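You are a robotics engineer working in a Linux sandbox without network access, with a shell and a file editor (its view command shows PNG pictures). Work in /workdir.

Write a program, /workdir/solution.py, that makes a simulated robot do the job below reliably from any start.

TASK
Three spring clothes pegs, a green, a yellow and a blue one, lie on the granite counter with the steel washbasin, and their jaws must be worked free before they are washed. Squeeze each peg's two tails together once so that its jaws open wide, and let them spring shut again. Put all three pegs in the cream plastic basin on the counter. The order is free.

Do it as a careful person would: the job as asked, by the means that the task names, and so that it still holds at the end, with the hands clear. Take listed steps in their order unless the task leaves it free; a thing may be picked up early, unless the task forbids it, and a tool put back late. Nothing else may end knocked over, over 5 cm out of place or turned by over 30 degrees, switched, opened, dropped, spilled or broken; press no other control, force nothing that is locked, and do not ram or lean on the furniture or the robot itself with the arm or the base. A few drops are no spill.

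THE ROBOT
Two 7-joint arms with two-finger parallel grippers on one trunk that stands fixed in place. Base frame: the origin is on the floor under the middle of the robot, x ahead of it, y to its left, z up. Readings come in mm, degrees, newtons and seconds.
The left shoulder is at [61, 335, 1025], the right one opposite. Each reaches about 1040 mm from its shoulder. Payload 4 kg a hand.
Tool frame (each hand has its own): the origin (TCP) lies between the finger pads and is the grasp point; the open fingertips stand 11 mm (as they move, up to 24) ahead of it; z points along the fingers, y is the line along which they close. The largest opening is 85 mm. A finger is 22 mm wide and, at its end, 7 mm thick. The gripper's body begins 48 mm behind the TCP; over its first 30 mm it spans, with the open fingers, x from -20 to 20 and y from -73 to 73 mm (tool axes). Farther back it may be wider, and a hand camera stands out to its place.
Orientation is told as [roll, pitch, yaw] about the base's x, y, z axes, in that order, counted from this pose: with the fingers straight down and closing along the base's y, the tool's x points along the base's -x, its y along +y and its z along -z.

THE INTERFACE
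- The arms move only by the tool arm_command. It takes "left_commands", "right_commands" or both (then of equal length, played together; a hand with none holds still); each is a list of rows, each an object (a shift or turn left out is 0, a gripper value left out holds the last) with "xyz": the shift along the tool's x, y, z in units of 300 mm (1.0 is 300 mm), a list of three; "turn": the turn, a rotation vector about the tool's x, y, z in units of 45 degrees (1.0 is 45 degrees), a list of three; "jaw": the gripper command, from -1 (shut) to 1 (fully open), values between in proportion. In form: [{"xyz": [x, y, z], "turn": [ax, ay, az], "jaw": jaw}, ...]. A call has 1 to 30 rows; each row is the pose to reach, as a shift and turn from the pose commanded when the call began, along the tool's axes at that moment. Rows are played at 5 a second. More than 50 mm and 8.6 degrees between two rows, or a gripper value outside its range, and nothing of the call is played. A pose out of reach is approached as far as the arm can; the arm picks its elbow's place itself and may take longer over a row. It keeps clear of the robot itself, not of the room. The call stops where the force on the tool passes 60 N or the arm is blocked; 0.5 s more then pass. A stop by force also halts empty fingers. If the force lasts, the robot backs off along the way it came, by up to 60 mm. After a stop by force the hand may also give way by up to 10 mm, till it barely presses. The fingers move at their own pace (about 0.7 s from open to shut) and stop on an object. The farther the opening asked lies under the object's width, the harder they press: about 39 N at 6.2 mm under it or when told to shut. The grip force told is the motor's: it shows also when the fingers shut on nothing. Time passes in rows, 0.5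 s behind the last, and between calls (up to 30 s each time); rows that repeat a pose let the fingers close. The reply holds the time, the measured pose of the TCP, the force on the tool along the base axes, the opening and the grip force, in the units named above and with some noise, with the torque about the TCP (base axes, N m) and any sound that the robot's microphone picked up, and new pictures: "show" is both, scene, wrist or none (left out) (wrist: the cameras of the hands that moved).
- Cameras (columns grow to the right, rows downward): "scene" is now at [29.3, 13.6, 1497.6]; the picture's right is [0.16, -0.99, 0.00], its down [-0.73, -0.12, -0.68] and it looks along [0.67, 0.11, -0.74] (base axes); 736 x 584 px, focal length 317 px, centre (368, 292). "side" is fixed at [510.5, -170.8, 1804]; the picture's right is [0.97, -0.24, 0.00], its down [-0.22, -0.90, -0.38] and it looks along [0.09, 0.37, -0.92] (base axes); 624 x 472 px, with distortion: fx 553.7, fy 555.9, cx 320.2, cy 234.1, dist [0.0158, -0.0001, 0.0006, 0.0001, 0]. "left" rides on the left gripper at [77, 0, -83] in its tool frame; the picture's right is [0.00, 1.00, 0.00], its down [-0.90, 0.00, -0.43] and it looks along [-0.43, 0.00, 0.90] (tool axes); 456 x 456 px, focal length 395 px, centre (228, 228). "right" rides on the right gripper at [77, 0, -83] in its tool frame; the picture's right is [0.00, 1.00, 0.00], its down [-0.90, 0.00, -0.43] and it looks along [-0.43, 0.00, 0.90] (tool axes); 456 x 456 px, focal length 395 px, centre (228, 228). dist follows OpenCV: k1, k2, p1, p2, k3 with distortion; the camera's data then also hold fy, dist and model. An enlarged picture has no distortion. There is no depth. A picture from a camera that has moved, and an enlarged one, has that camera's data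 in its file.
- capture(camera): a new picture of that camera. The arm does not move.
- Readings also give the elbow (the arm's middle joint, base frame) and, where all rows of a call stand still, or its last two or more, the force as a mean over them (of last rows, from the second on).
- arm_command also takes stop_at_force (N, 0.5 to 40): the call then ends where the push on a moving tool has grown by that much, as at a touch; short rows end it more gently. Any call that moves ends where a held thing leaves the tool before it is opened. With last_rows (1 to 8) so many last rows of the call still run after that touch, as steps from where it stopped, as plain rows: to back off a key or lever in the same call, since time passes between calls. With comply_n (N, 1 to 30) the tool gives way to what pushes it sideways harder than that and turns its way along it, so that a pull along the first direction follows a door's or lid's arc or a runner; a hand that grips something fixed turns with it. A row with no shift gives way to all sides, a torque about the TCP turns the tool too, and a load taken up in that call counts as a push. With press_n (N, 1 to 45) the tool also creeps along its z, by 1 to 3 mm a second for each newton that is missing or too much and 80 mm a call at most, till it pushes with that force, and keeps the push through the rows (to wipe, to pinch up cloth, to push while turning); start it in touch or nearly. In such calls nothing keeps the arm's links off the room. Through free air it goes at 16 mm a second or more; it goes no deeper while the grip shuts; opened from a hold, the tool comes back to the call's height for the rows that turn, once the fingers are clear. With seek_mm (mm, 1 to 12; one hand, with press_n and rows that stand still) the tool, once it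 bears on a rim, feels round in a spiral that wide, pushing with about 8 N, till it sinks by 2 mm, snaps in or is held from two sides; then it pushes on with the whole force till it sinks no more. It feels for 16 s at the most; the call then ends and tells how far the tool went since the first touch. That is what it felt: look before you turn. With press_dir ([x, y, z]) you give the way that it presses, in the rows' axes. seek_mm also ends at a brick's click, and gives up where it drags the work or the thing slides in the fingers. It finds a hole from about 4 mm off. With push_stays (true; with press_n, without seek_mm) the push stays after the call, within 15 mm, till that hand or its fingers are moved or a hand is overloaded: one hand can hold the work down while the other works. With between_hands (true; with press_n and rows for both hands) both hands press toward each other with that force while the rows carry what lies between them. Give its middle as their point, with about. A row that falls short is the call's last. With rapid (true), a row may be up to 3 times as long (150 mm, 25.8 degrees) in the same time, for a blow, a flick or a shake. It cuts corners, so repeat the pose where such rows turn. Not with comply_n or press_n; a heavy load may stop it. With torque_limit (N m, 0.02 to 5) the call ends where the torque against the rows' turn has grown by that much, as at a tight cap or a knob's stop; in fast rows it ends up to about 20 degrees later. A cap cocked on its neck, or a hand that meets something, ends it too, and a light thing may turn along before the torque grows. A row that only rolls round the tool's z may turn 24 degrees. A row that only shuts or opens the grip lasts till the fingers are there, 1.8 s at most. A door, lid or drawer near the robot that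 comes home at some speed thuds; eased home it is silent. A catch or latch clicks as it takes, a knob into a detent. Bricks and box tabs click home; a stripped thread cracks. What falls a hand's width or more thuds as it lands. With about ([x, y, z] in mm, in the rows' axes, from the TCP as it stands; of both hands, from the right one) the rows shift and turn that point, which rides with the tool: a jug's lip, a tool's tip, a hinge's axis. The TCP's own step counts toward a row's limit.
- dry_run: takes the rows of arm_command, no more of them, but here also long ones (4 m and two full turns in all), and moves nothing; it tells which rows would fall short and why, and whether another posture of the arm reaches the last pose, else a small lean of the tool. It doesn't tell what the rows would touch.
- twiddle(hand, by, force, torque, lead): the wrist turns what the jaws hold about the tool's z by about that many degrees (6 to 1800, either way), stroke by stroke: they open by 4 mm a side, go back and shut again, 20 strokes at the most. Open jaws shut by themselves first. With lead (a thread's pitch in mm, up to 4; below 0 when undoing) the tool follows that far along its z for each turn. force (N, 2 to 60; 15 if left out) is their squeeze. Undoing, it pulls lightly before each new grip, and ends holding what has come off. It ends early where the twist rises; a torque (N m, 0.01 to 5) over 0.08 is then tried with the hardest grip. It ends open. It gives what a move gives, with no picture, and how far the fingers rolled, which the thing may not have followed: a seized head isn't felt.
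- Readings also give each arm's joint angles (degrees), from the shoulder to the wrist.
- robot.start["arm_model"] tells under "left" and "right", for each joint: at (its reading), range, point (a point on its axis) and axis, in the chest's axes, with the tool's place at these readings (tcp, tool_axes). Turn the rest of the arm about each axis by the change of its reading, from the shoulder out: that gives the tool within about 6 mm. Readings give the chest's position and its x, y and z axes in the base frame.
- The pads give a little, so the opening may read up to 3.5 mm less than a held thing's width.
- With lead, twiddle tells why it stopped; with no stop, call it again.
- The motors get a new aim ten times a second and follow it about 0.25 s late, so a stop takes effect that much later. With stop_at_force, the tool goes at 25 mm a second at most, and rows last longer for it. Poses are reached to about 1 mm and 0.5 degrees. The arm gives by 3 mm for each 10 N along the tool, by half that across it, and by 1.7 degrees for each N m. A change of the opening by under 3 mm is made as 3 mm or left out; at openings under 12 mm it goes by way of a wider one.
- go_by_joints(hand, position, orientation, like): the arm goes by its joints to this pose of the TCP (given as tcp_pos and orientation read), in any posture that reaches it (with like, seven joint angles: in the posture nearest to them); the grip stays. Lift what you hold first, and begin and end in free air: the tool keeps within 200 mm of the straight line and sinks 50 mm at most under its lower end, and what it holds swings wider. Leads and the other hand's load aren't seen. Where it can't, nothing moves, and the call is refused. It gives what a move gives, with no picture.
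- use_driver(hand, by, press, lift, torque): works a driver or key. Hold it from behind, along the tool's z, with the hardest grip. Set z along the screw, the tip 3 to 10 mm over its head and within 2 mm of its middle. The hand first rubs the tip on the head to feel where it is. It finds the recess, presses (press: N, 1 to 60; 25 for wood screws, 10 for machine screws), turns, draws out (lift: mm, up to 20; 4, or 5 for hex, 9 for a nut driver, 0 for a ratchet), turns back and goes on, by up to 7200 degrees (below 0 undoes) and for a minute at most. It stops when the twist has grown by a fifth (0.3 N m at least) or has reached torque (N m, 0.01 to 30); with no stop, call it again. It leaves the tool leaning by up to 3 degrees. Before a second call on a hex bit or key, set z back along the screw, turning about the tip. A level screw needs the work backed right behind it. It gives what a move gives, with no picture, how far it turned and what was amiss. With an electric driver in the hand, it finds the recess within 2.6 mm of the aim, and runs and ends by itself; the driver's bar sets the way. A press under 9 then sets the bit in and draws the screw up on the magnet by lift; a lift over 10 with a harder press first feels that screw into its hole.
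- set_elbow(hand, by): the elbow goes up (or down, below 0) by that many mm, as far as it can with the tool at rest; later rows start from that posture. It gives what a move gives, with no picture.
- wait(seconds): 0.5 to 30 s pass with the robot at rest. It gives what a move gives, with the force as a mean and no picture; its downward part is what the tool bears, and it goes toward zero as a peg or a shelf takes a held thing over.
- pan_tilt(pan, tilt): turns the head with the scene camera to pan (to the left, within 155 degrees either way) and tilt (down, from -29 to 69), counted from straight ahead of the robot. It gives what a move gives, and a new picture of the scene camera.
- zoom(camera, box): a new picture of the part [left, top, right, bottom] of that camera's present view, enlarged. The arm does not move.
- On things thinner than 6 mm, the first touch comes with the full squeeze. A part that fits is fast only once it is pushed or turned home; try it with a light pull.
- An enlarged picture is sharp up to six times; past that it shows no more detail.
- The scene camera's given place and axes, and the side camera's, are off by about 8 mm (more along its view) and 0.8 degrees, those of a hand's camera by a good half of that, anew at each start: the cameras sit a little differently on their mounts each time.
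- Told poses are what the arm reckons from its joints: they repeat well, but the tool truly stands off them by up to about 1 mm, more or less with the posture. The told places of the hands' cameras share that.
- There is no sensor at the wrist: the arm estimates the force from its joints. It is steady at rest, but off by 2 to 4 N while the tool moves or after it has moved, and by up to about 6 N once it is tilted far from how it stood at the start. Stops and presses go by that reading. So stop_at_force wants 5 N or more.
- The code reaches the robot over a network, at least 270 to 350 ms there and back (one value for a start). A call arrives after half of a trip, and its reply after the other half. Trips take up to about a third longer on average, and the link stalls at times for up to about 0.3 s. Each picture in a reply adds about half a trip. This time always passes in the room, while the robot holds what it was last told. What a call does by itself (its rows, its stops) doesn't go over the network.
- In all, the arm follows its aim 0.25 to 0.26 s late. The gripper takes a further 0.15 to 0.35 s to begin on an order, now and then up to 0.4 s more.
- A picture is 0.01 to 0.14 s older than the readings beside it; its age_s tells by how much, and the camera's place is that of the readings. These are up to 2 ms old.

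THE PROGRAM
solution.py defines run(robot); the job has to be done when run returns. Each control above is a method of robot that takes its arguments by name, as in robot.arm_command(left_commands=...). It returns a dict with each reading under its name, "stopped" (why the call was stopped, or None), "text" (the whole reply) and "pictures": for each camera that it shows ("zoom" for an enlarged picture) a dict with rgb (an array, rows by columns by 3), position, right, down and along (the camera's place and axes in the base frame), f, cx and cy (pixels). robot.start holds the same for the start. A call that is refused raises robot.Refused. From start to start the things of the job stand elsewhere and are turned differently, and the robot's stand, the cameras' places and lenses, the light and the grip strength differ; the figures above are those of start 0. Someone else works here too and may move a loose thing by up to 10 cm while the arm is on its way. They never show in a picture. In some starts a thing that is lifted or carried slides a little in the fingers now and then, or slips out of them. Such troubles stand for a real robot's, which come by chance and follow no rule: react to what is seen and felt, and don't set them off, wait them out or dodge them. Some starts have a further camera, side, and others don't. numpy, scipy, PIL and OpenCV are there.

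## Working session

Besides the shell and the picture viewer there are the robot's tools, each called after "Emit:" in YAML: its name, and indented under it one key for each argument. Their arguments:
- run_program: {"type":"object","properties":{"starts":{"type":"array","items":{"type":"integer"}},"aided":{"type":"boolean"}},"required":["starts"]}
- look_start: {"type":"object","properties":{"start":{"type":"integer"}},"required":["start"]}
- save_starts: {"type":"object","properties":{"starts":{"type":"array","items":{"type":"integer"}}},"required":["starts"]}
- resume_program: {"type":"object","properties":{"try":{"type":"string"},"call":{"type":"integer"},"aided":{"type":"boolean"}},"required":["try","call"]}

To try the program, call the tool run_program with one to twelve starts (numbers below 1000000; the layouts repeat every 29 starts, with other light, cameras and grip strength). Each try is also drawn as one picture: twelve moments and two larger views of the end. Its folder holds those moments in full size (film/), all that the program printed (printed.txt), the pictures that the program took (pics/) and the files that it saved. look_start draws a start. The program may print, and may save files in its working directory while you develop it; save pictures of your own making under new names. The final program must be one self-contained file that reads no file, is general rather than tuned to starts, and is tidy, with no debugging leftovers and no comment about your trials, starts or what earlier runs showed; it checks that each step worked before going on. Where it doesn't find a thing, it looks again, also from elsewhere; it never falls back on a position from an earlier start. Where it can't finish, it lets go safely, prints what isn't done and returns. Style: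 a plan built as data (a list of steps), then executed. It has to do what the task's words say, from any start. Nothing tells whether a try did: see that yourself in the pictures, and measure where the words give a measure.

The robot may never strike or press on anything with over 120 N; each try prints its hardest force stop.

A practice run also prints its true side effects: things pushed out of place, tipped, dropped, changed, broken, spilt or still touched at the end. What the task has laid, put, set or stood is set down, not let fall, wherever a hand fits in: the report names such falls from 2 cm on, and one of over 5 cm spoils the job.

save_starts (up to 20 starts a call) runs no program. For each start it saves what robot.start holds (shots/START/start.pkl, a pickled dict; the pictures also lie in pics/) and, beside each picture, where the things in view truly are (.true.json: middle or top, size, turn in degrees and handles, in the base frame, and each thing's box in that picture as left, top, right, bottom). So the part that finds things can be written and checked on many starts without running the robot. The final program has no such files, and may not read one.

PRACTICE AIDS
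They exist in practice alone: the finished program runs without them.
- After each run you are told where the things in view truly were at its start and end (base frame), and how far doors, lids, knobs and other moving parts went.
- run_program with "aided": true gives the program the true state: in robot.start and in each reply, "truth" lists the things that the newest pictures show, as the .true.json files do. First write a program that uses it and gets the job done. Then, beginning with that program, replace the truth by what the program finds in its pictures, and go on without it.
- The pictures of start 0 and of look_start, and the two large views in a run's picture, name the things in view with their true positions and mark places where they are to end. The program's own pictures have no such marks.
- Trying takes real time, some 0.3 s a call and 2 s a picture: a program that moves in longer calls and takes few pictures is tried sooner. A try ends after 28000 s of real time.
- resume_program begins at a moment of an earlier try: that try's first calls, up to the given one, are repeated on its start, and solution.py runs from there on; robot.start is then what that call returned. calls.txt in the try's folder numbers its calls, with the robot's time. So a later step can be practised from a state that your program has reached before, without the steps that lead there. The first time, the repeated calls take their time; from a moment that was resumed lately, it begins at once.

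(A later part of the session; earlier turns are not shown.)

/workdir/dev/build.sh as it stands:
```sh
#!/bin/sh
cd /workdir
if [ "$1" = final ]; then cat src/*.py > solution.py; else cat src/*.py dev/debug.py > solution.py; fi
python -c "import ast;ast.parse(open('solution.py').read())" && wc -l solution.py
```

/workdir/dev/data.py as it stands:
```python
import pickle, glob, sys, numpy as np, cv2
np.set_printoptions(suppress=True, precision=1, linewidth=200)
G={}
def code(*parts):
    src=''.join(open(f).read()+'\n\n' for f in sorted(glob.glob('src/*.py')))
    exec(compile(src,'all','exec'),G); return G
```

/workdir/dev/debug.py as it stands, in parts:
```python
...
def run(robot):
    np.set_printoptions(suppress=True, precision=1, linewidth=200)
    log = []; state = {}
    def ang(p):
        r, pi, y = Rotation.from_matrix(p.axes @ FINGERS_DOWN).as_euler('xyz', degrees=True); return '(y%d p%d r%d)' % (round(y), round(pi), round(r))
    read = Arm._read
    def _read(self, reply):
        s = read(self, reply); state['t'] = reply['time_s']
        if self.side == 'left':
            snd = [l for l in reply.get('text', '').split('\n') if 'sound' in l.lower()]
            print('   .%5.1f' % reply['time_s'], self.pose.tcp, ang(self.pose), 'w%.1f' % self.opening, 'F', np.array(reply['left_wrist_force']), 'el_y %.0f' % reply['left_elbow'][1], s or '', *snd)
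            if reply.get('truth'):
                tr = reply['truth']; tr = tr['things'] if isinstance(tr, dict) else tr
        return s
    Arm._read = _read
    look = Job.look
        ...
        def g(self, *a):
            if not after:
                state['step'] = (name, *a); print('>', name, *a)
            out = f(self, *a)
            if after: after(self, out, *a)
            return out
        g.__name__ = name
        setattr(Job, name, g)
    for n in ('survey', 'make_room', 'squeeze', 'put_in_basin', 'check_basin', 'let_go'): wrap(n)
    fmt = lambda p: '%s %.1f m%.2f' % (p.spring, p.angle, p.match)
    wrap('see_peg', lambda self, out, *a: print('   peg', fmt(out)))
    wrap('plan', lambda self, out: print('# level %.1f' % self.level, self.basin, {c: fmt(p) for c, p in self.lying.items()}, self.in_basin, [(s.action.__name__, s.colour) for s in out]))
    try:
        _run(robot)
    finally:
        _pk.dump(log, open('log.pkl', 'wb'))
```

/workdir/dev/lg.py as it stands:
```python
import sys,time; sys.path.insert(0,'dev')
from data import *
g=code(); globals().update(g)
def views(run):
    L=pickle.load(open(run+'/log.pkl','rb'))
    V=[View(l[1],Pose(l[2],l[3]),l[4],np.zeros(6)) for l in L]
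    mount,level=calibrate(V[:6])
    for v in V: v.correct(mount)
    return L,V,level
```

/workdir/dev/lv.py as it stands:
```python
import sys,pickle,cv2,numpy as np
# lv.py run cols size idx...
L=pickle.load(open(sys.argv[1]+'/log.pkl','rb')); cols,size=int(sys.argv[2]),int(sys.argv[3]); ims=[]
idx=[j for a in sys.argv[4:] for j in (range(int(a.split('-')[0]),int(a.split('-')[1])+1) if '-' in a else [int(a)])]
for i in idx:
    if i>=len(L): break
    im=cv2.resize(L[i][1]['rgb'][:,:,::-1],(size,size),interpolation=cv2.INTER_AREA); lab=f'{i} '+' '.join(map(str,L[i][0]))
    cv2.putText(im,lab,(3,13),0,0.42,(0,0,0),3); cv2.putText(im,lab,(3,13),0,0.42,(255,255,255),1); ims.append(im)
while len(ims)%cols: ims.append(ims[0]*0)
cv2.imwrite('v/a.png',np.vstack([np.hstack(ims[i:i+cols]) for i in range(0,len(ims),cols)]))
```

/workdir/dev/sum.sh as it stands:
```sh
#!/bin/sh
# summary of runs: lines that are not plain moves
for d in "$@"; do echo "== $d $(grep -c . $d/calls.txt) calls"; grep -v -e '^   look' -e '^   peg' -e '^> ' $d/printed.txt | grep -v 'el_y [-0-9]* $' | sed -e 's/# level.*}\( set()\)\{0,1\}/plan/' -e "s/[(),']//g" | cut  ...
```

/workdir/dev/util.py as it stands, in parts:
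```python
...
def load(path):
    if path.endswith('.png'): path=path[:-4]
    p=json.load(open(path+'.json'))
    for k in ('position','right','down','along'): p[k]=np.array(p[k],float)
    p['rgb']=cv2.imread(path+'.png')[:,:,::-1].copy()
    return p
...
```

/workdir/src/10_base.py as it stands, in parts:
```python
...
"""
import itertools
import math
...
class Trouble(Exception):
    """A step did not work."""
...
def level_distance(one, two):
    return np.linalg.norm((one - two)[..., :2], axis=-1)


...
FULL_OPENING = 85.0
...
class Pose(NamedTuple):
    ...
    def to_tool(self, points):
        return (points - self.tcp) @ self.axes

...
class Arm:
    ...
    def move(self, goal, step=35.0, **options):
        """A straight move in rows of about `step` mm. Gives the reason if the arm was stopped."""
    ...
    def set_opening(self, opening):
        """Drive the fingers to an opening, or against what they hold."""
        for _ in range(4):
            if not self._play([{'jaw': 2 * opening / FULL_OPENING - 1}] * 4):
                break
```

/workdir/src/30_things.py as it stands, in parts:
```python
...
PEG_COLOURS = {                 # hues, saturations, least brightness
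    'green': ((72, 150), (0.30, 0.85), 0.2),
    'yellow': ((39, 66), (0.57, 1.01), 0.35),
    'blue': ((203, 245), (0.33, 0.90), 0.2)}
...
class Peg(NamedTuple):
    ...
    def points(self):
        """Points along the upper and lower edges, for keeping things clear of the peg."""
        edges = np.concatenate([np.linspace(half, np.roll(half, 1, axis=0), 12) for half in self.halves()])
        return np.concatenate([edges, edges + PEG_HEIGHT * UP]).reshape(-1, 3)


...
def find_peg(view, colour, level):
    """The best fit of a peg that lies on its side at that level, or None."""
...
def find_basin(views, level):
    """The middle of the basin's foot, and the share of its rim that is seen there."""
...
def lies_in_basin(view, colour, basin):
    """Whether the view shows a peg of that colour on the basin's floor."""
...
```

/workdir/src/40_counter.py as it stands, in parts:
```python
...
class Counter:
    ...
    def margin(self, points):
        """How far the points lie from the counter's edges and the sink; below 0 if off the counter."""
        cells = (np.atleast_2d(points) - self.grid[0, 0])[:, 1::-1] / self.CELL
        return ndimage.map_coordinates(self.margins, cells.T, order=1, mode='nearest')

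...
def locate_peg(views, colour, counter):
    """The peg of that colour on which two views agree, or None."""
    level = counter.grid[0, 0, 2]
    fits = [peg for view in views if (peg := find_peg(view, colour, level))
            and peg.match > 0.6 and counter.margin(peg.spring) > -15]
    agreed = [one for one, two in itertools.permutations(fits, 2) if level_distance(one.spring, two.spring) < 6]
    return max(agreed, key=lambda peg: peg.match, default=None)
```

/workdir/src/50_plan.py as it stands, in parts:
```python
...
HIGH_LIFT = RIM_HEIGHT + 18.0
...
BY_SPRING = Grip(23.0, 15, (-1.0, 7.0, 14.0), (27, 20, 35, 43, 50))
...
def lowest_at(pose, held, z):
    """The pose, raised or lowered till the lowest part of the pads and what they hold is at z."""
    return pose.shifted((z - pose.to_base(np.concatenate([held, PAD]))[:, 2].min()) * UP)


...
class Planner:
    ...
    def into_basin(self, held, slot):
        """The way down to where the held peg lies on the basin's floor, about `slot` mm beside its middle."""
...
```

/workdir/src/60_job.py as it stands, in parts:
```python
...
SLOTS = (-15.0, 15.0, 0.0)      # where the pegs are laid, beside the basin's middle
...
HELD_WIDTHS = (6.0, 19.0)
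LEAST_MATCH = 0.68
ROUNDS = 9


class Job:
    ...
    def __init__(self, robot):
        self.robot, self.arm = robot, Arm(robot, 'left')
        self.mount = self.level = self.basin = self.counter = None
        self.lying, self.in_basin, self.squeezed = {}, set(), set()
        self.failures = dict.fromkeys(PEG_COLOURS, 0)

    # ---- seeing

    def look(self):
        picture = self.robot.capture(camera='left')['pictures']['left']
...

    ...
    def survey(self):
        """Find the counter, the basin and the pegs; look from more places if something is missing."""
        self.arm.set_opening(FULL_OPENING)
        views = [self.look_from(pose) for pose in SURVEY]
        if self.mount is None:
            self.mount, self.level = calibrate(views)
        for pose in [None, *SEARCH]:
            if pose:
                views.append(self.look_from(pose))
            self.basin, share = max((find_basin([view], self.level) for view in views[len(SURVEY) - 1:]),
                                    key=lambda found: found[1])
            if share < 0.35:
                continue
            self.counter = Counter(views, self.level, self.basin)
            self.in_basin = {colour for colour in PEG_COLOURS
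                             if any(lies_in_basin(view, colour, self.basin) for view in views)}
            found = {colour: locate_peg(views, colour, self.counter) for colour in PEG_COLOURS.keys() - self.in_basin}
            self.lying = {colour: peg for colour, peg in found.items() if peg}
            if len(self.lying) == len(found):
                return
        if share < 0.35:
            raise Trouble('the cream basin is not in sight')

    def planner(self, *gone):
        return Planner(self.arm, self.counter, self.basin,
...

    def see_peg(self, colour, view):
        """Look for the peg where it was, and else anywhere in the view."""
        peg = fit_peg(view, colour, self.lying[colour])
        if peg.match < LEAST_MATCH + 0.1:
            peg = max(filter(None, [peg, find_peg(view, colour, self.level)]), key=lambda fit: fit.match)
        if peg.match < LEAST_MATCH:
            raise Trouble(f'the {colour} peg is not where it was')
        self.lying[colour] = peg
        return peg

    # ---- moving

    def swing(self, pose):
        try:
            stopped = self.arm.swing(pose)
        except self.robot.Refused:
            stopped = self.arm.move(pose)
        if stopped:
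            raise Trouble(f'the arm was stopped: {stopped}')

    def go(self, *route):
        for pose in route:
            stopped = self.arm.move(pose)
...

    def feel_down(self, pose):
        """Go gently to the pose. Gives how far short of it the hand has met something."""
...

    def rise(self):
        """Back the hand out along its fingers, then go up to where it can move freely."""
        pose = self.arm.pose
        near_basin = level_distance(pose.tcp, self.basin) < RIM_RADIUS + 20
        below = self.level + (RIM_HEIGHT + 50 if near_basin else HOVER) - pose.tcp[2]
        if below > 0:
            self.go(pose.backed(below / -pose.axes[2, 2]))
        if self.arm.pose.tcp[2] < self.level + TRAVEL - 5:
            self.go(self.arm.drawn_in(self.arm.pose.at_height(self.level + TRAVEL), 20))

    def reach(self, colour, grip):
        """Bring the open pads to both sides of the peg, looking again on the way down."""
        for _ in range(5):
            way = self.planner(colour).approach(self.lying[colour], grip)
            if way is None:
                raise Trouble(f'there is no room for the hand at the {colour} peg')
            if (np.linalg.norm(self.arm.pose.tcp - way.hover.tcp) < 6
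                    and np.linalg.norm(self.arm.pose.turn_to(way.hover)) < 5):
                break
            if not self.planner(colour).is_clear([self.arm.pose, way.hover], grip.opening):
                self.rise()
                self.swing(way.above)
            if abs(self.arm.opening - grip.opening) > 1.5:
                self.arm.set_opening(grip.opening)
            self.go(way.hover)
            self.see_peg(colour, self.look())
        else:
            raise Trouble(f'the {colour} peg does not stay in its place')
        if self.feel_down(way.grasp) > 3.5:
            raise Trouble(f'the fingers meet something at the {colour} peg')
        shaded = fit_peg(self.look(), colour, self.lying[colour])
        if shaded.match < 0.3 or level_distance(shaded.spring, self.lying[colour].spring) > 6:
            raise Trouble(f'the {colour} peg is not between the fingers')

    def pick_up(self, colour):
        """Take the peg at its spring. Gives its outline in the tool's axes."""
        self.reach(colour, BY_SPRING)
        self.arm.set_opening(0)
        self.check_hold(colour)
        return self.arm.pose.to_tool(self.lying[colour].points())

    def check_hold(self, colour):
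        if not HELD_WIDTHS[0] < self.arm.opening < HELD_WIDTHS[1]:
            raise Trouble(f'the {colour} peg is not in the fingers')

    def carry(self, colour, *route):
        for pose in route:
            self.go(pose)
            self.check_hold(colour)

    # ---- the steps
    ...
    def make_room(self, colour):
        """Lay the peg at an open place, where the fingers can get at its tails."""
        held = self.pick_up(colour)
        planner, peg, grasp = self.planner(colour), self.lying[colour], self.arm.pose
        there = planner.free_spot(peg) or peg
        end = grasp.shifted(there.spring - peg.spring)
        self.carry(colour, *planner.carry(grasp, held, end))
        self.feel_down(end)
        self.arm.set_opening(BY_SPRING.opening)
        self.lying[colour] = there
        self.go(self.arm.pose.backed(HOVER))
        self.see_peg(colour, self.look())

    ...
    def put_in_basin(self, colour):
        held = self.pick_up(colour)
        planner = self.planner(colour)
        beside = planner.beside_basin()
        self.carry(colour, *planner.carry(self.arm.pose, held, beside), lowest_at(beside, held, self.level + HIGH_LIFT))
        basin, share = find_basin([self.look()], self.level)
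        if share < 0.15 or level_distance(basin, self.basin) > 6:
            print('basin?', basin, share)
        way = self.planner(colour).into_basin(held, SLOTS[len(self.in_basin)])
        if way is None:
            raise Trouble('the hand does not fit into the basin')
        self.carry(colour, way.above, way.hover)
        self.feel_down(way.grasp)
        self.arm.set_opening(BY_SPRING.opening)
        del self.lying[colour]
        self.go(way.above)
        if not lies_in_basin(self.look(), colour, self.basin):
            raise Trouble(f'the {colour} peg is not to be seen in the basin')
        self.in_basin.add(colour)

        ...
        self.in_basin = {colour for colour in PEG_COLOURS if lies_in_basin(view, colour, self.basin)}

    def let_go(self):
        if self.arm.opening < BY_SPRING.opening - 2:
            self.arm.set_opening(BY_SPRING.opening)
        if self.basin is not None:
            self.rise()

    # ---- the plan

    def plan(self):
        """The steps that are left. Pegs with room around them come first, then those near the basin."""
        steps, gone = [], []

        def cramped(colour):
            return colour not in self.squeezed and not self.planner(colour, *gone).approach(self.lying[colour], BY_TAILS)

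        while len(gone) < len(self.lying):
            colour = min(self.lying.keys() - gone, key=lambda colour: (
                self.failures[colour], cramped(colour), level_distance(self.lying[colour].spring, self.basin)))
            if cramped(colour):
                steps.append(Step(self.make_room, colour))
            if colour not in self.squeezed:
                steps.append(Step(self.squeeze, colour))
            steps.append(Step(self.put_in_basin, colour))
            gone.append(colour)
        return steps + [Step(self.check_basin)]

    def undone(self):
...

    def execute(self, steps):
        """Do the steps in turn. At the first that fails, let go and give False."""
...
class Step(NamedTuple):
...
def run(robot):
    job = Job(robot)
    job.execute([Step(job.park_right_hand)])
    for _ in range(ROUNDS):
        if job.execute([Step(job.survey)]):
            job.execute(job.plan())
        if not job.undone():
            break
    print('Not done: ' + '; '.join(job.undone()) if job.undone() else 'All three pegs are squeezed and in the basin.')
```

```bash
cd /workdir; dev/sum.sh runs/010_*; ls runs/010_start13/film; python - <<'E'
p='dev/debug.py'; s=open(p).read()
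s=s.replace("    log = []; state = {}\n","""    log = []; state = {}
    import builtins; tf = open('trace.txt', 'w')
    def print(*a): builtins.print(*a, file=tf, flush=True)
    def _both(*a): builtins.print(*a); print(*a)
    globals()['print'] = _both
""")
open(p,'w').write(s)
E
sed -i 's/printed.txt/trace.txt/' dev/sum.sh
```

```text
== runs/010_start13 109 calls
plan [squeeze yellow put_in_basin yellow squeeze blue put_in_basin blue squeeze green put_in_basin green check_basin ]
# grip squeeze yellow y88 p40 r0 w8.4 jaw 17.0 [621.0 28.0 865.0] [-0.03 0.0 -1.0]
# grip put_in_basin yellow y87 p50 r-7 w14.8 jaw -0.0 [621.0 29.0 865.0] [0.04 0.01 -1.0]
# grip squeeze blue y-85 p0 r0 w8.0 jaw 17.0 [483.0 84.0 865.0] [0.01 0.0 -1.0]
# grip put_in_basin blue y95 p27 r0 w14.8 jaw 1.9 [484.0 83.0 865.0] [0.0 0.0 -1.0]
# grip squeeze green y-156 p0 r0 w8.0 jaw 17.0 [460.0 224.0 865.0] [0.01 -0.02 -1.0]
# grip put_in_basin green y-156 p27 r0 w14.4 jaw -0.0 [459.0 225.0 865.0] [0.0 -0.01 -1.0]
   .240.7 [776.3   6.3 902.3] y155 p27 r0 w14.4 F [-0.3  0.5 -0.9] el_y 235 stopped in row 17 left hand: the force on the tool changed by as much as was asked; the commanded pose now lies on the rows line as fa
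All three pegs are squeezed and in the basin.
== runs/010_start18 112 calls
plan [squeeze green put_in_basin green squeeze blue put_in_basin blue squeeze yellow put_in_basin yellow check_basin ]
# grip squeeze green y89 p0 r0 w8.1 jaw 17.0 [556.0 116.0 865.0] [-0.01 0.0 -1.0]
# grip put_in_basin green y89 p27 r0 w14.5 jaw -0.0 [556.0 117.0 866.0] [0.0 0.0 -1.0]
# grip squeeze blue y157 p0 r0 w8.5 jaw 17.0 [531.0 18.0 865.0] [0.01 0.01 -1.0]
# grip put_in_basin blue y157 p27 r0 w14.7 jaw -0.0 [532.0 17.0 865.0] [0.0 0.0 -1.0]
# grip squeeze yellow y19 p0 r0 w8.5 jaw 17.0 [505.0 58.0 865.0] [0.0 0.01 -1.0]
# grip put_in_basin yellow y-161 p27 r0 w14.7 jaw -0.0 [506.0 57.0 865.0] [0.0 0.0 -1.0]
   .245.9 [779.4  58.  901.1] y159 p28 r0 w14.7 F [0.6 1.8 0.7] el_y 262 stopped in row 18 left hand: the force on the tool changed by as much as was asked; the commanded pose now lies on the rows line as far a
All three pegs are squeezed and in the basin.
== runs/010_start4 144 calls
plan [squeeze green put_in_basin green make_room blue squeeze blue put_in_basin blue squeeze yellow put_in_basin yellow check_basin ]
# grip squeeze green y-124 p0 r0 w8.6 jaw 17.0 [538.0 177.0 865.0] [0.02 -0.01 -1.0]
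# grip put_in_basin green y-124 p27 r0 w14.4 jaw -0.0 [538.0 176.0 865.0] [0.01 0.0 -1.0]
# grip make_room blue y177 p27 r0 w14.8 jaw -0.0 [585.0 4.0 865.0] [0.0 0.01 -1.0]
squeeze: the blue peg is not between the fingers
plan [squeeze yellow put_in_basin yellow squeeze blue put_in_basin blue check_basin ]
# grip squeeze yellow y154 p15 r0 w8.2 jaw 17.0 [587.0 46.0 865.0] [0.0 0.01 -1.0]
# grip put_in_basin yellow y154 p27 r0 w14.8 jaw -0.0 [587.0 45.0 865.0] [0.01 0.01 -1.0]
# grip squeeze blue y-111 p28 r7 w8.6 jaw 17.0 [629.0 -25.0 865.0] [0.06 -0.03 -1.0]
# grip put_in_basin blue y-114 p27 r7 w14.4 jaw -0.0 [631.0 -25.0 865.0] [-0.02 0.01 -1.0]
   .316.4 [824.2   6.4 906.4] y157 p27 r0 w14.4 F [-0.9 -2.   2.7] el_y 230 stopped in row 18 left hand: the force on the tool changed by as much as was asked; the commanded pose now lies on the rows line as fa
All three pegs are squeezed and in the basin.
00_0s.png
01_24s.png
02_38s.png
03_60s.png
04_71s.png
05_91s.png
06_107s.png
07_134s.png
08_159s.png
09_191s.png
10_213s.png
11_252s.png
```

View /workdir/runs/010_start13/film.png

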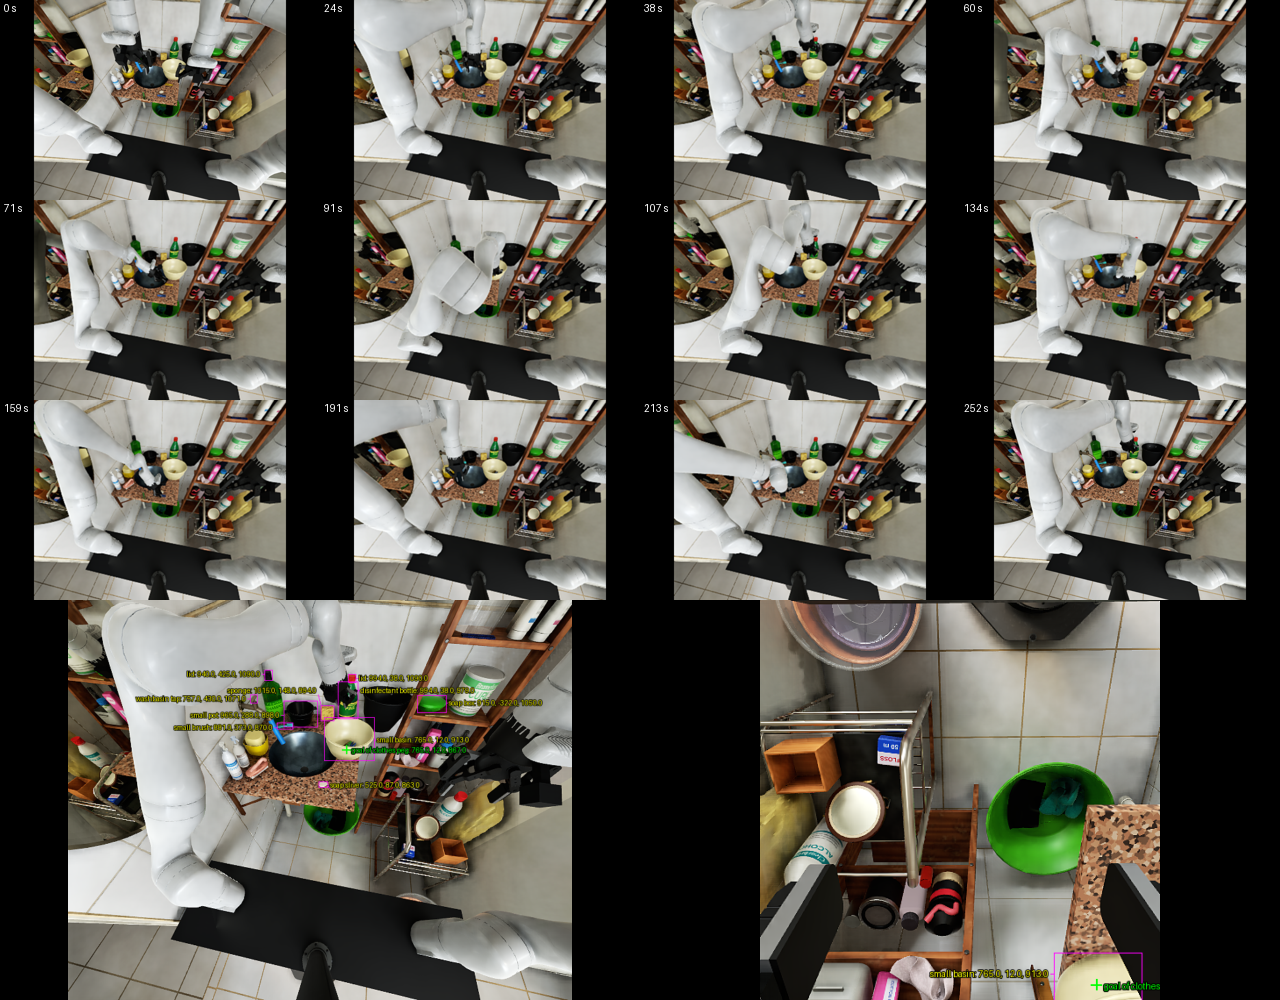

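```bash
cd /workdir; sed -n '/> make_room/,/> survey/p' runs/010_start4/printed.txt | cut -c1-110; sed -n '/> squeeze yellow/,/look 22/p' runs/010_start18/printed.txt | cut -c1-110; python - <<'E'
import pickle
for r in ('4','18'):
    L=pickle.load(open(f'runs/010_start{r}/log.pkl','rb'))
    for i,l in enumerate(L):
        tr=l[5]; tr=tr['things'] if isinstance(tr,dict) else tr
        if 10<i<22: print(r,i,l[0],[(t['centre'][:2],t['yaw']) for t in tr if t['name']=='clothes peg'])
E
python dev/lv.py runs/010_start4 4 300 13-18 37 38
```

```text
> make_room blue
   .103.1 [ 788.1   38.2 1016.1] (y157 p27 r0) w22.6 F [-0.5 -1.4  0.4] el_y 247 
   .105.1 [ 755.1   51.1 1094.7] (y157 p27 r0) w22.6 F [ 1.2 -1.3 -0.5] el_y 260 
   .108.0 [ 544.4    6.9 1095.4] (y176 p27 r0) w22.6 F [ 0.1 -1.1  1.1] el_y 231 
   .110.4 [544.2   7.4 950.3] (y176 p27 r0) w22.6 F [-0.1 -1.  -0.1] el_y 195 
   look 13
   peg [585.    4.3 860.4] 177.0 m0.88
   .117.1 [575.6   4.5 889. ] (y177 p27 r0) w22.6 F [-0.4 -1.   0.4] el_y 165 
   look 14
   .119.7 [575.5   4.4 889.3] (y177 p27 r0) w14.8 F [-0.2 -1.   0.6] el_y 165 
# grip ('make_room', 'blue') (y177 p27 r0) w14.8 jaw -0.0 [585.0, 4.0, 865.0] [0.0, 0.01, -1.0]
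   .122.0 [558.1   5.5 924.7] (y177 p27 r0) w14.8 F [-0.9 -2.4  0.7] el_y 182 
   .123.6 [546.1  -2.6 924.1] (y177 p27 r0) w14.8 F [-0.2 -0.7 -0.3] el_y 177 
   .125.2 [524.9 -13.6 924.2] (y177 p27 r0) w14.8 F [ 0.6 -0.8  0.3] el_y 172 
   .129.0 [524.6 -14.2 889.6] (y177 p27 r0) w14.8 F [ 0.4 -2.1  0.5] el_y 154 
   .131.0 [524.9 -14.2 889.8] (y177 p27 r0) w23.0 F [ 0.5 -2.   0.4] el_y 154 
   .133.0 [493.2 -12.1 951.7] (y177 p27 r0) w23.0 F [-0.2 -0.8  0.8] el_y 188 
   look 15
   peg [534.2 -15.1 860.4] 176.4 m0.87
> squeeze blue
   .135.9 [ 493.6  -12.8 1095.5] (y177 p27 r0) w23.0 F [-0.3 -1.2  0.1] el_y 231 
   .146.9 [ 549.6   -0.2 1095.5] (y-4 p0 r0) w23.0 F [-0.6  0.7 -0.2] el_y 181 
   .148.6 [ 549.6   -0.3 1095.4] (y-4 p0 r0) w27.3 F [-0.6  0.7 -0.1] el_y 181 
   .150.9 [573.1 -17.9 956. ] (y-4 p0 r0) w27.3 F [-0.5 -0.3  0.7] el_y 166 
   look 16
   peg [534.4 -14.8 860.4] 176.3 m0.88
   .157.6 [574.8 -17.3 886.6] (y-4 p0 r0) w27.3 F [-0.3  0.8  0.5] el_y 161 
   look 17
squeeze: the blue peg is not between the fingers
> let_go
   .159.8 [574.3 -17.5 930.1] (y-4 p0 r0) w27.3 F [ 0.1 -0.2 -0.3] el_y 164 
   .162.2 [ 550.4   -0.9 1095.8] (y-4 p0 r0) w27.3 F [-0.7  0.9 -0.3] el_y 178 
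> survey
> squeeze yellow
   .169.6 [ 722.7   63.7 1093.7] (y159 p21 r0) w23.7 F [ 0.6  0.5 -0.2] el_y 224 
   .177.9 [ 521.3   81.9 1094.2] (y11 p0 r0) w23.7 F [-0.3  0.2  0.4] el_y 236 
   .179.6 [ 521.2   82.  1094.2] (y11 p0 r0) w26.9 F [-0.2  0.2  0.5] el_y 236 
   .181.9 [520.1  82.9 954.8] (y10 p0 r0) w26.9 F [-1.6  0.7  0.7] el_y 228 
   look 20
   peg [506.5  59.1 859.1] -161.6 m0.93
   .184.6 [545.1  71.6 955. ] (y18 p0 r0) w26.9 F [-1.9  0.4  0.2] el_y 215 
   look 21
   peg [506.6  59.1 859.1] -161.4 m0.91
   .191.5 [544.4  71.5 885.2] (y19 p0 r0) w26.9 F [-0.7  0.5  0.8] el_y 201 
   look 22
4 11 ('put_in_basin', 'green') [([630.0, 10.0], -8.0), ([589.0, 40.0], 153.0), ([589.0, 0.0], 177.0)]
4 12 ('put_in_basin', 'green') [([841.0, 22.0], -21.0), ([589.0, 40.0], 153.0), ([589.0, 0.0], 177.0)]
4 13 ('make_room', 'blue') [([841.0, 22.0], -21.0), ([589.0, 40.0], 153.0), ([589.0, 0.0], 177.0)]
4 14 ('make_room', 'blue') [([841.0, 22.0], -21.0), ([589.0, 40.0], 153.0), ([589.0, 0.0], 177.0)]
4 15 ('make_room', 'blue') [([841.0, 22.0], -21.0), ([589.0, 40.0], 153.0), ([538.0, -20.0], 177.0)]
4 16 ('squeeze', 'blue') [([841.0, 22.0], -21.0), ([589.0, 40.0], 153.0), ([538.0, -20.0], 177.0)]
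4 17 ('squeeze', 'blue') [([841.0, 22.0], -21.0), ([589.0, 40.0], 154.0), ([637.0, -23.0], -111.0)]
4 18 ('survey',) [([841.0, 22.0], -21.0), ([589.0, 40.0], 154.0), ([637.0, -23.0], -111.0)]
4 19 ('survey',) [([841.0, 22.0], -21.0), ([589.0, 40.0], 154.0), ([637.0, -23.0], -111.0)]
4 20 ('survey',) [([841.0, 22.0], -21.0), ([589.0, 40.0], 154.0), ([637.0, -23.0], -111.0)]
4 21 ('survey',) [([841.0, 22.0], -21.0), ([589.0, 40.0], 154.0), ([637.0, -23.0], -111.0)]
18 11 ('put_in_basin', 'green') [([584.0, 70.0], -11.0), ([511.0, 55.0], -161.0), ([534.0, 12.0], 157.0)]
18 12 ('put_in_basin', 'green') [([795.0, 71.0], -22.0), ([511.0, 55.0], -161.0), ([534.0, 12.0], 157.0)]
18 13 ('squeeze', 'blue') [([795.0, 71.0], -22.0), ([511.0, 55.0], -161.0), ([534.0, 12.0], 157.0)]
18 14 ('squeeze', 'blue') [([795.0, 71.0], -22.0), ([511.0, 55.0], -161.0), ([534.0, 12.0], 157.0)]
18 15 ('squeeze', 'blue') [([795.0, 71.0], -22.0), ([511.0, 55.0], -161.0), ([534.0, 11.0], 157.0)]
18 16 ('put_in_basin', 'blue') [([795.0, 71.0], -22.0), ([511.0, 55.0], -161.0), ([534.0, 11.0], 157.0)]
18 17 ('put_in_basin', 'blue') [([795.0, 71.0], -22.0), ([511.0, 55.0], -161.0), ([534.0, 11.0], 157.0)]
18 18 ('put_in_basin', 'blue') [([795.0, 71.0], -22.0), ([511.0, 55.0], -161.0), ([598.0, 57.0], 169.0)]
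18 19 ('put_in_basin', 'blue') [([795.0, 71.0], -22.0), ([511.0, 55.0], -161.0), ([782.0, 34.0], 153.0)]
18 20 ('squeeze', 'yellow') [([795.0, 71.0], -22.0), ([511.0, 55.0], -161.0), ([782.0, 34.0], 153.0)]
18 21 ('squeeze', 'yellow') [([795.0, 71.0], -22.0), ([511.0, 55.0], -161.0), ([782.0, 34.0], 153.0)]
```

View /workdir/v/a.png

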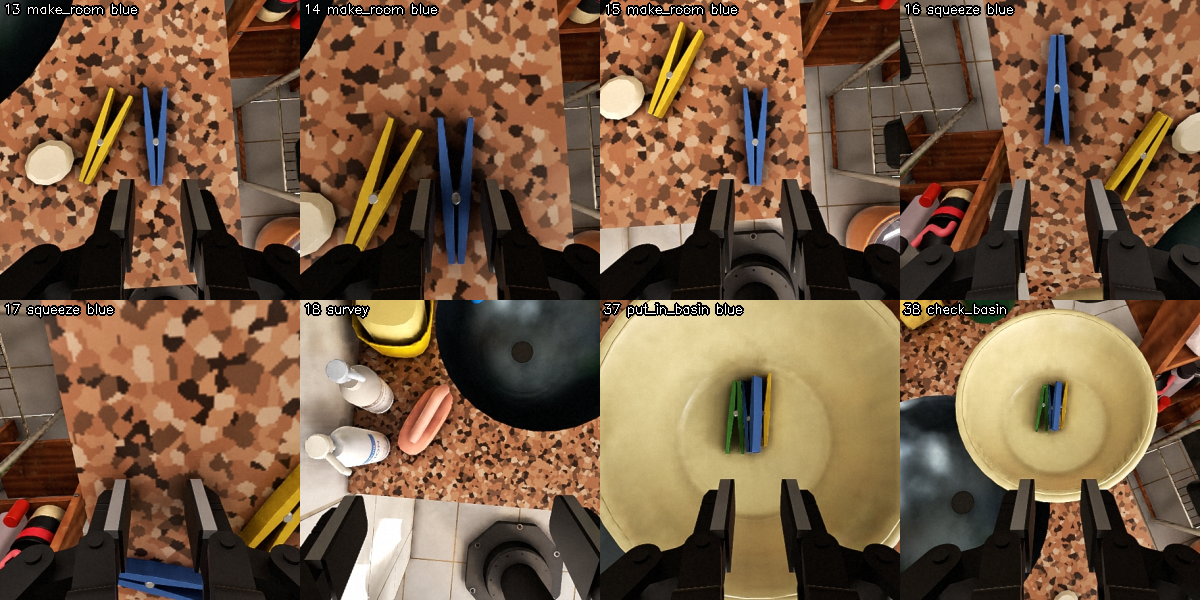

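```bash
cd /workdir; grep -rhoi "stopped[^;]*" runs/*/printed.txt | sed 's/row [0-9]*/row N/' | sort | uniq -c | sort -rn | cut -c1-220 | head; cat > dev/t7.py <<'E'
import sys; sys.path.insert(0,'dev')
from lg import *
for r in ('009_start0','010_start4','010_start13','010_start18'):
    L,V,level=views('runs/'+r)
    b,s=find_basin(V[5:6],level); out=[]
    for l,v in zip(L,V):
        if l[0][0]=='put_in_basin' and 140<l[2][2]-level<170:
            m,s=find_basin([v],level); out.append('%s %.2f'%((m-b)[:2] if m is not None else None,s))
    print(r,b,out)
E
python dev/t7.py
```

```text
     12 stopped in row N (left hand): the force on the tool changed by as much as was asked
      2 stopped in row N (left hand): the arm was blocked (upper arm on something outside)
      1 stopped in row N (left hand): the held thing left the tool
009_start0 [814.   12.6 860.4] ['[-1.3  0.5] 0.25', '[ 0.5 -0.7] 0.08', '[-1.2  0.4] 0.25', 'None 0.00']
010_start4 [813.5  11.1 860.4] ['[-1.1 -0. ] 0.27', '[0.6 0. ] 0.17', '[-0.9 -0.3] 0.27', 'None 0.00', '[-1.  -0.2] 0.27', '[0.4 0.1] 0.07']
010_start13 [764.1  12.2 859.1] ['[-1.6  0.1] 0.31', '[ 0.4 -0.3] 0.33', '[-1.6 -0. ] 0.28', '[0.6 0.5] 0.12', '[-0.7  1.4] 0.28', 'None 0.00']
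010_start18 [766.7  62.9 859.1] ['[-0.9  1.5] 0.26', '[-0.7  0.1] 0.17', '[-0.7  1.3] 0.26', '[1.7 0.2] 0.23', '[-0.6  1.4] 0.26', '[0.9 0.9] 0.13']
```

```bash
cd /workdir; python - <<'E'
p='src/60_job.py'; s=open(p).read()
def rep(a,b):
    global s
    assert a in s, a
    s=s.replace(a,b)
rep('''        self.failures = dict.fromkeys(PEG_COLOURS, 0)
''','''        self.failures = dict.fromkeys(PEG_COLOURS, 0)
        self.trail = []         # the poses through which the held peg has come
''')
rep('''            self.in_basin = {colour for colour in PEG_COLOURS
                             if any(lies_in_basin(view, colour, self.basin) for view in views)}
            found = {colour: locate_peg(views, colour, self.counter) for colour in PEG_COLOURS.keys() - self.in_basin}
            self.lying = {colour: peg for colour, peg in found.items() if peg}
            if len(self.lying) == len(found):
                return
''','''            inside = {colour for colour in PEG_COLOURS if any(lies_in_basin(view, colour, self.basin) for view in views)}
            self.lying = {colour: peg for colour in PEG_COLOURS
                          if colour not in inside and (peg := locate_peg(views, colour, self.counter))}
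            self.in_basin = inside | (self.in_basin - self.lying.keys())    # one peg may hide another
            if len(self.lying) + len(self.in_basin) == len(PEG_COLOURS):
                return
''')
rep('''        self.lying[colour] = peg
        return peg
''','''        self.lying[colour] = peg
        for other in self.lying.keys() - {colour}:
            neighbour = find_peg(view, other, self.level)
            if neighbour and neighbour.match > LEAST_MATCH + 0.1 and self.counter.margin(neighbour.spring) > 0:
                self.lying[other] = neighbour
        return peg

    def basin_has_moved(self):
        middle, share = find_basin([self.look()], self.level)
        moved = share > 0.15 and level_distance(middle, self.basin) > 6
        if moved:
            self.basin = middle
        return moved
''')
rep('''        self.check_hold(colour)
        return self.arm.pose.to_tool(self.lying[colour].points())

    def check_hold(self, colour):
        if not HELD_WIDTHS[0] < self.arm.opening < HELD_WIDTHS[1]:
            raise Trouble(f'the {colour} peg is not in the fingers')

    def carry(self, colour, *route):
        for pose in route:
            self.go(pose)
            self.check_hold(colour)
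''','''        self.trail = [self.arm.pose]
        if not self.holds():
            raise Trouble(f'the fingers have missed the {colour} peg')
        return self.arm.pose.to_tool(self.lying[colour].points())

    def holds(self):
        return bool(self.trail) and HELD_WIDTHS[0] < self.arm.opening < HELD_WIDTHS[1]

    def carry(self, *route):
        for pose in route:
            stopped = self.arm.move(pose)
            if stopped and SLIPPED in stopped:
                self.arm.set_opening(0)
                stopped = self.holds() and self.arm.move(pose)
            if stopped or not self.holds():
                raise Trouble(f'the arm was stopped: {stopped}' if self.holds() else 'the peg has slipped out')
            self.trail.append(pose)

    def set_down(self, pose):
        self.feel_down(pose)
        self.arm.set_opening(BY_SPRING.opening)
        self.trail = []
''')
rep('''        self.carry(colour, *planner.carry(grasp, held, end))
        self.feel_down(end)
        self.arm.set_opening(BY_SPRING.opening)
''','''        self.carry(*planner.carry(grasp, held, end))
        self.set_down(end)
''')
i=s.index("        self.carry(colour, *planner.carry(self.arm.pose, held, beside)"); j=s.index("    # ---- the plan")
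s=s[:i]+'''        self.carry(*planner.carry(self.arm.pose, held, beside), lowest_at(beside, held, self.level + HIGH_LIFT))
        for _ in range(3):
            way = self.planner(colour).into_basin(held, SLOTS[len(self.in_basin)])
            if way is None:
                raise Trouble('the hand does not fit into the basin')
            self.carry(way.above)
            if not self.basin_has_moved():
                break
        else:
            raise Trouble('the basin does not stay in its place')
        self.carry(way.hover)
        self.set_down(way.grasp)
        del self.lying[colour]
        self.go(way.above)
        if not lies_in_basin(self.look(), colour, self.basin):
            raise Trouble(f'the {colour} peg is not to be seen in the basin')
        self.in_basin.add(colour)

    def let_go(self):
        """Take a held peg back the way it came and set it down. Then get the hand clear."""
        if self.holds():
            for pose in self.trail[:0:-1]:
                self.arm.move(pose)
            self.set_down(self.trail[0])
        self.trail = []
        if self.arm.opening < BY_SPRING.opening - 2:
            self.arm.set_opening(BY_SPRING.opening)
        with contextlib.suppress(Trouble):
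            self.rise()

'''+s[j:]
rep("        return steps + [Step(self.check_basin)]","        return steps")
rep('''        pose = self.arm.pose
        near_basin =''','''        if self.basin is None:
            return
        pose = self.arm.pose
        near_basin =''')
rep('''        self.arm.set_opening(FULL_OPENING)
        views''','''        self.rise()
        self.arm.set_opening(FULL_OPENING)
        views''')
rep("LEAST_MATCH = 0.68\n","LEAST_MATCH = 0.68\nSLIPPED = 'held thing left the tool'\n")
i=s.index("    for _ in range(ROUNDS):")
s=s[:i]+'''    for rounds_left in range(ROUNDS, -1, -1):
        if job.execute([Step(job.survey)]):
            if not job.undone():
                print('All three pegs are squeezed and lie in the basin.')
                return
            if rounds_left:
                job.execute(job.plan())
    print('Not done: ' + '; '.join(job.undone()))
'''
open(p,'w').write(s)
p='src/10_base.py'; s=open(p).read()
rep("import itertools","import contextlib\nimport itertools")
open(p,'w').write(s)
p='dev/debug.py'; s=open(p).read()
rep("'check_basin', ","")
open(p,'w').write(s)
E
dev/build.sh
```

```text
1052 solution.py
```

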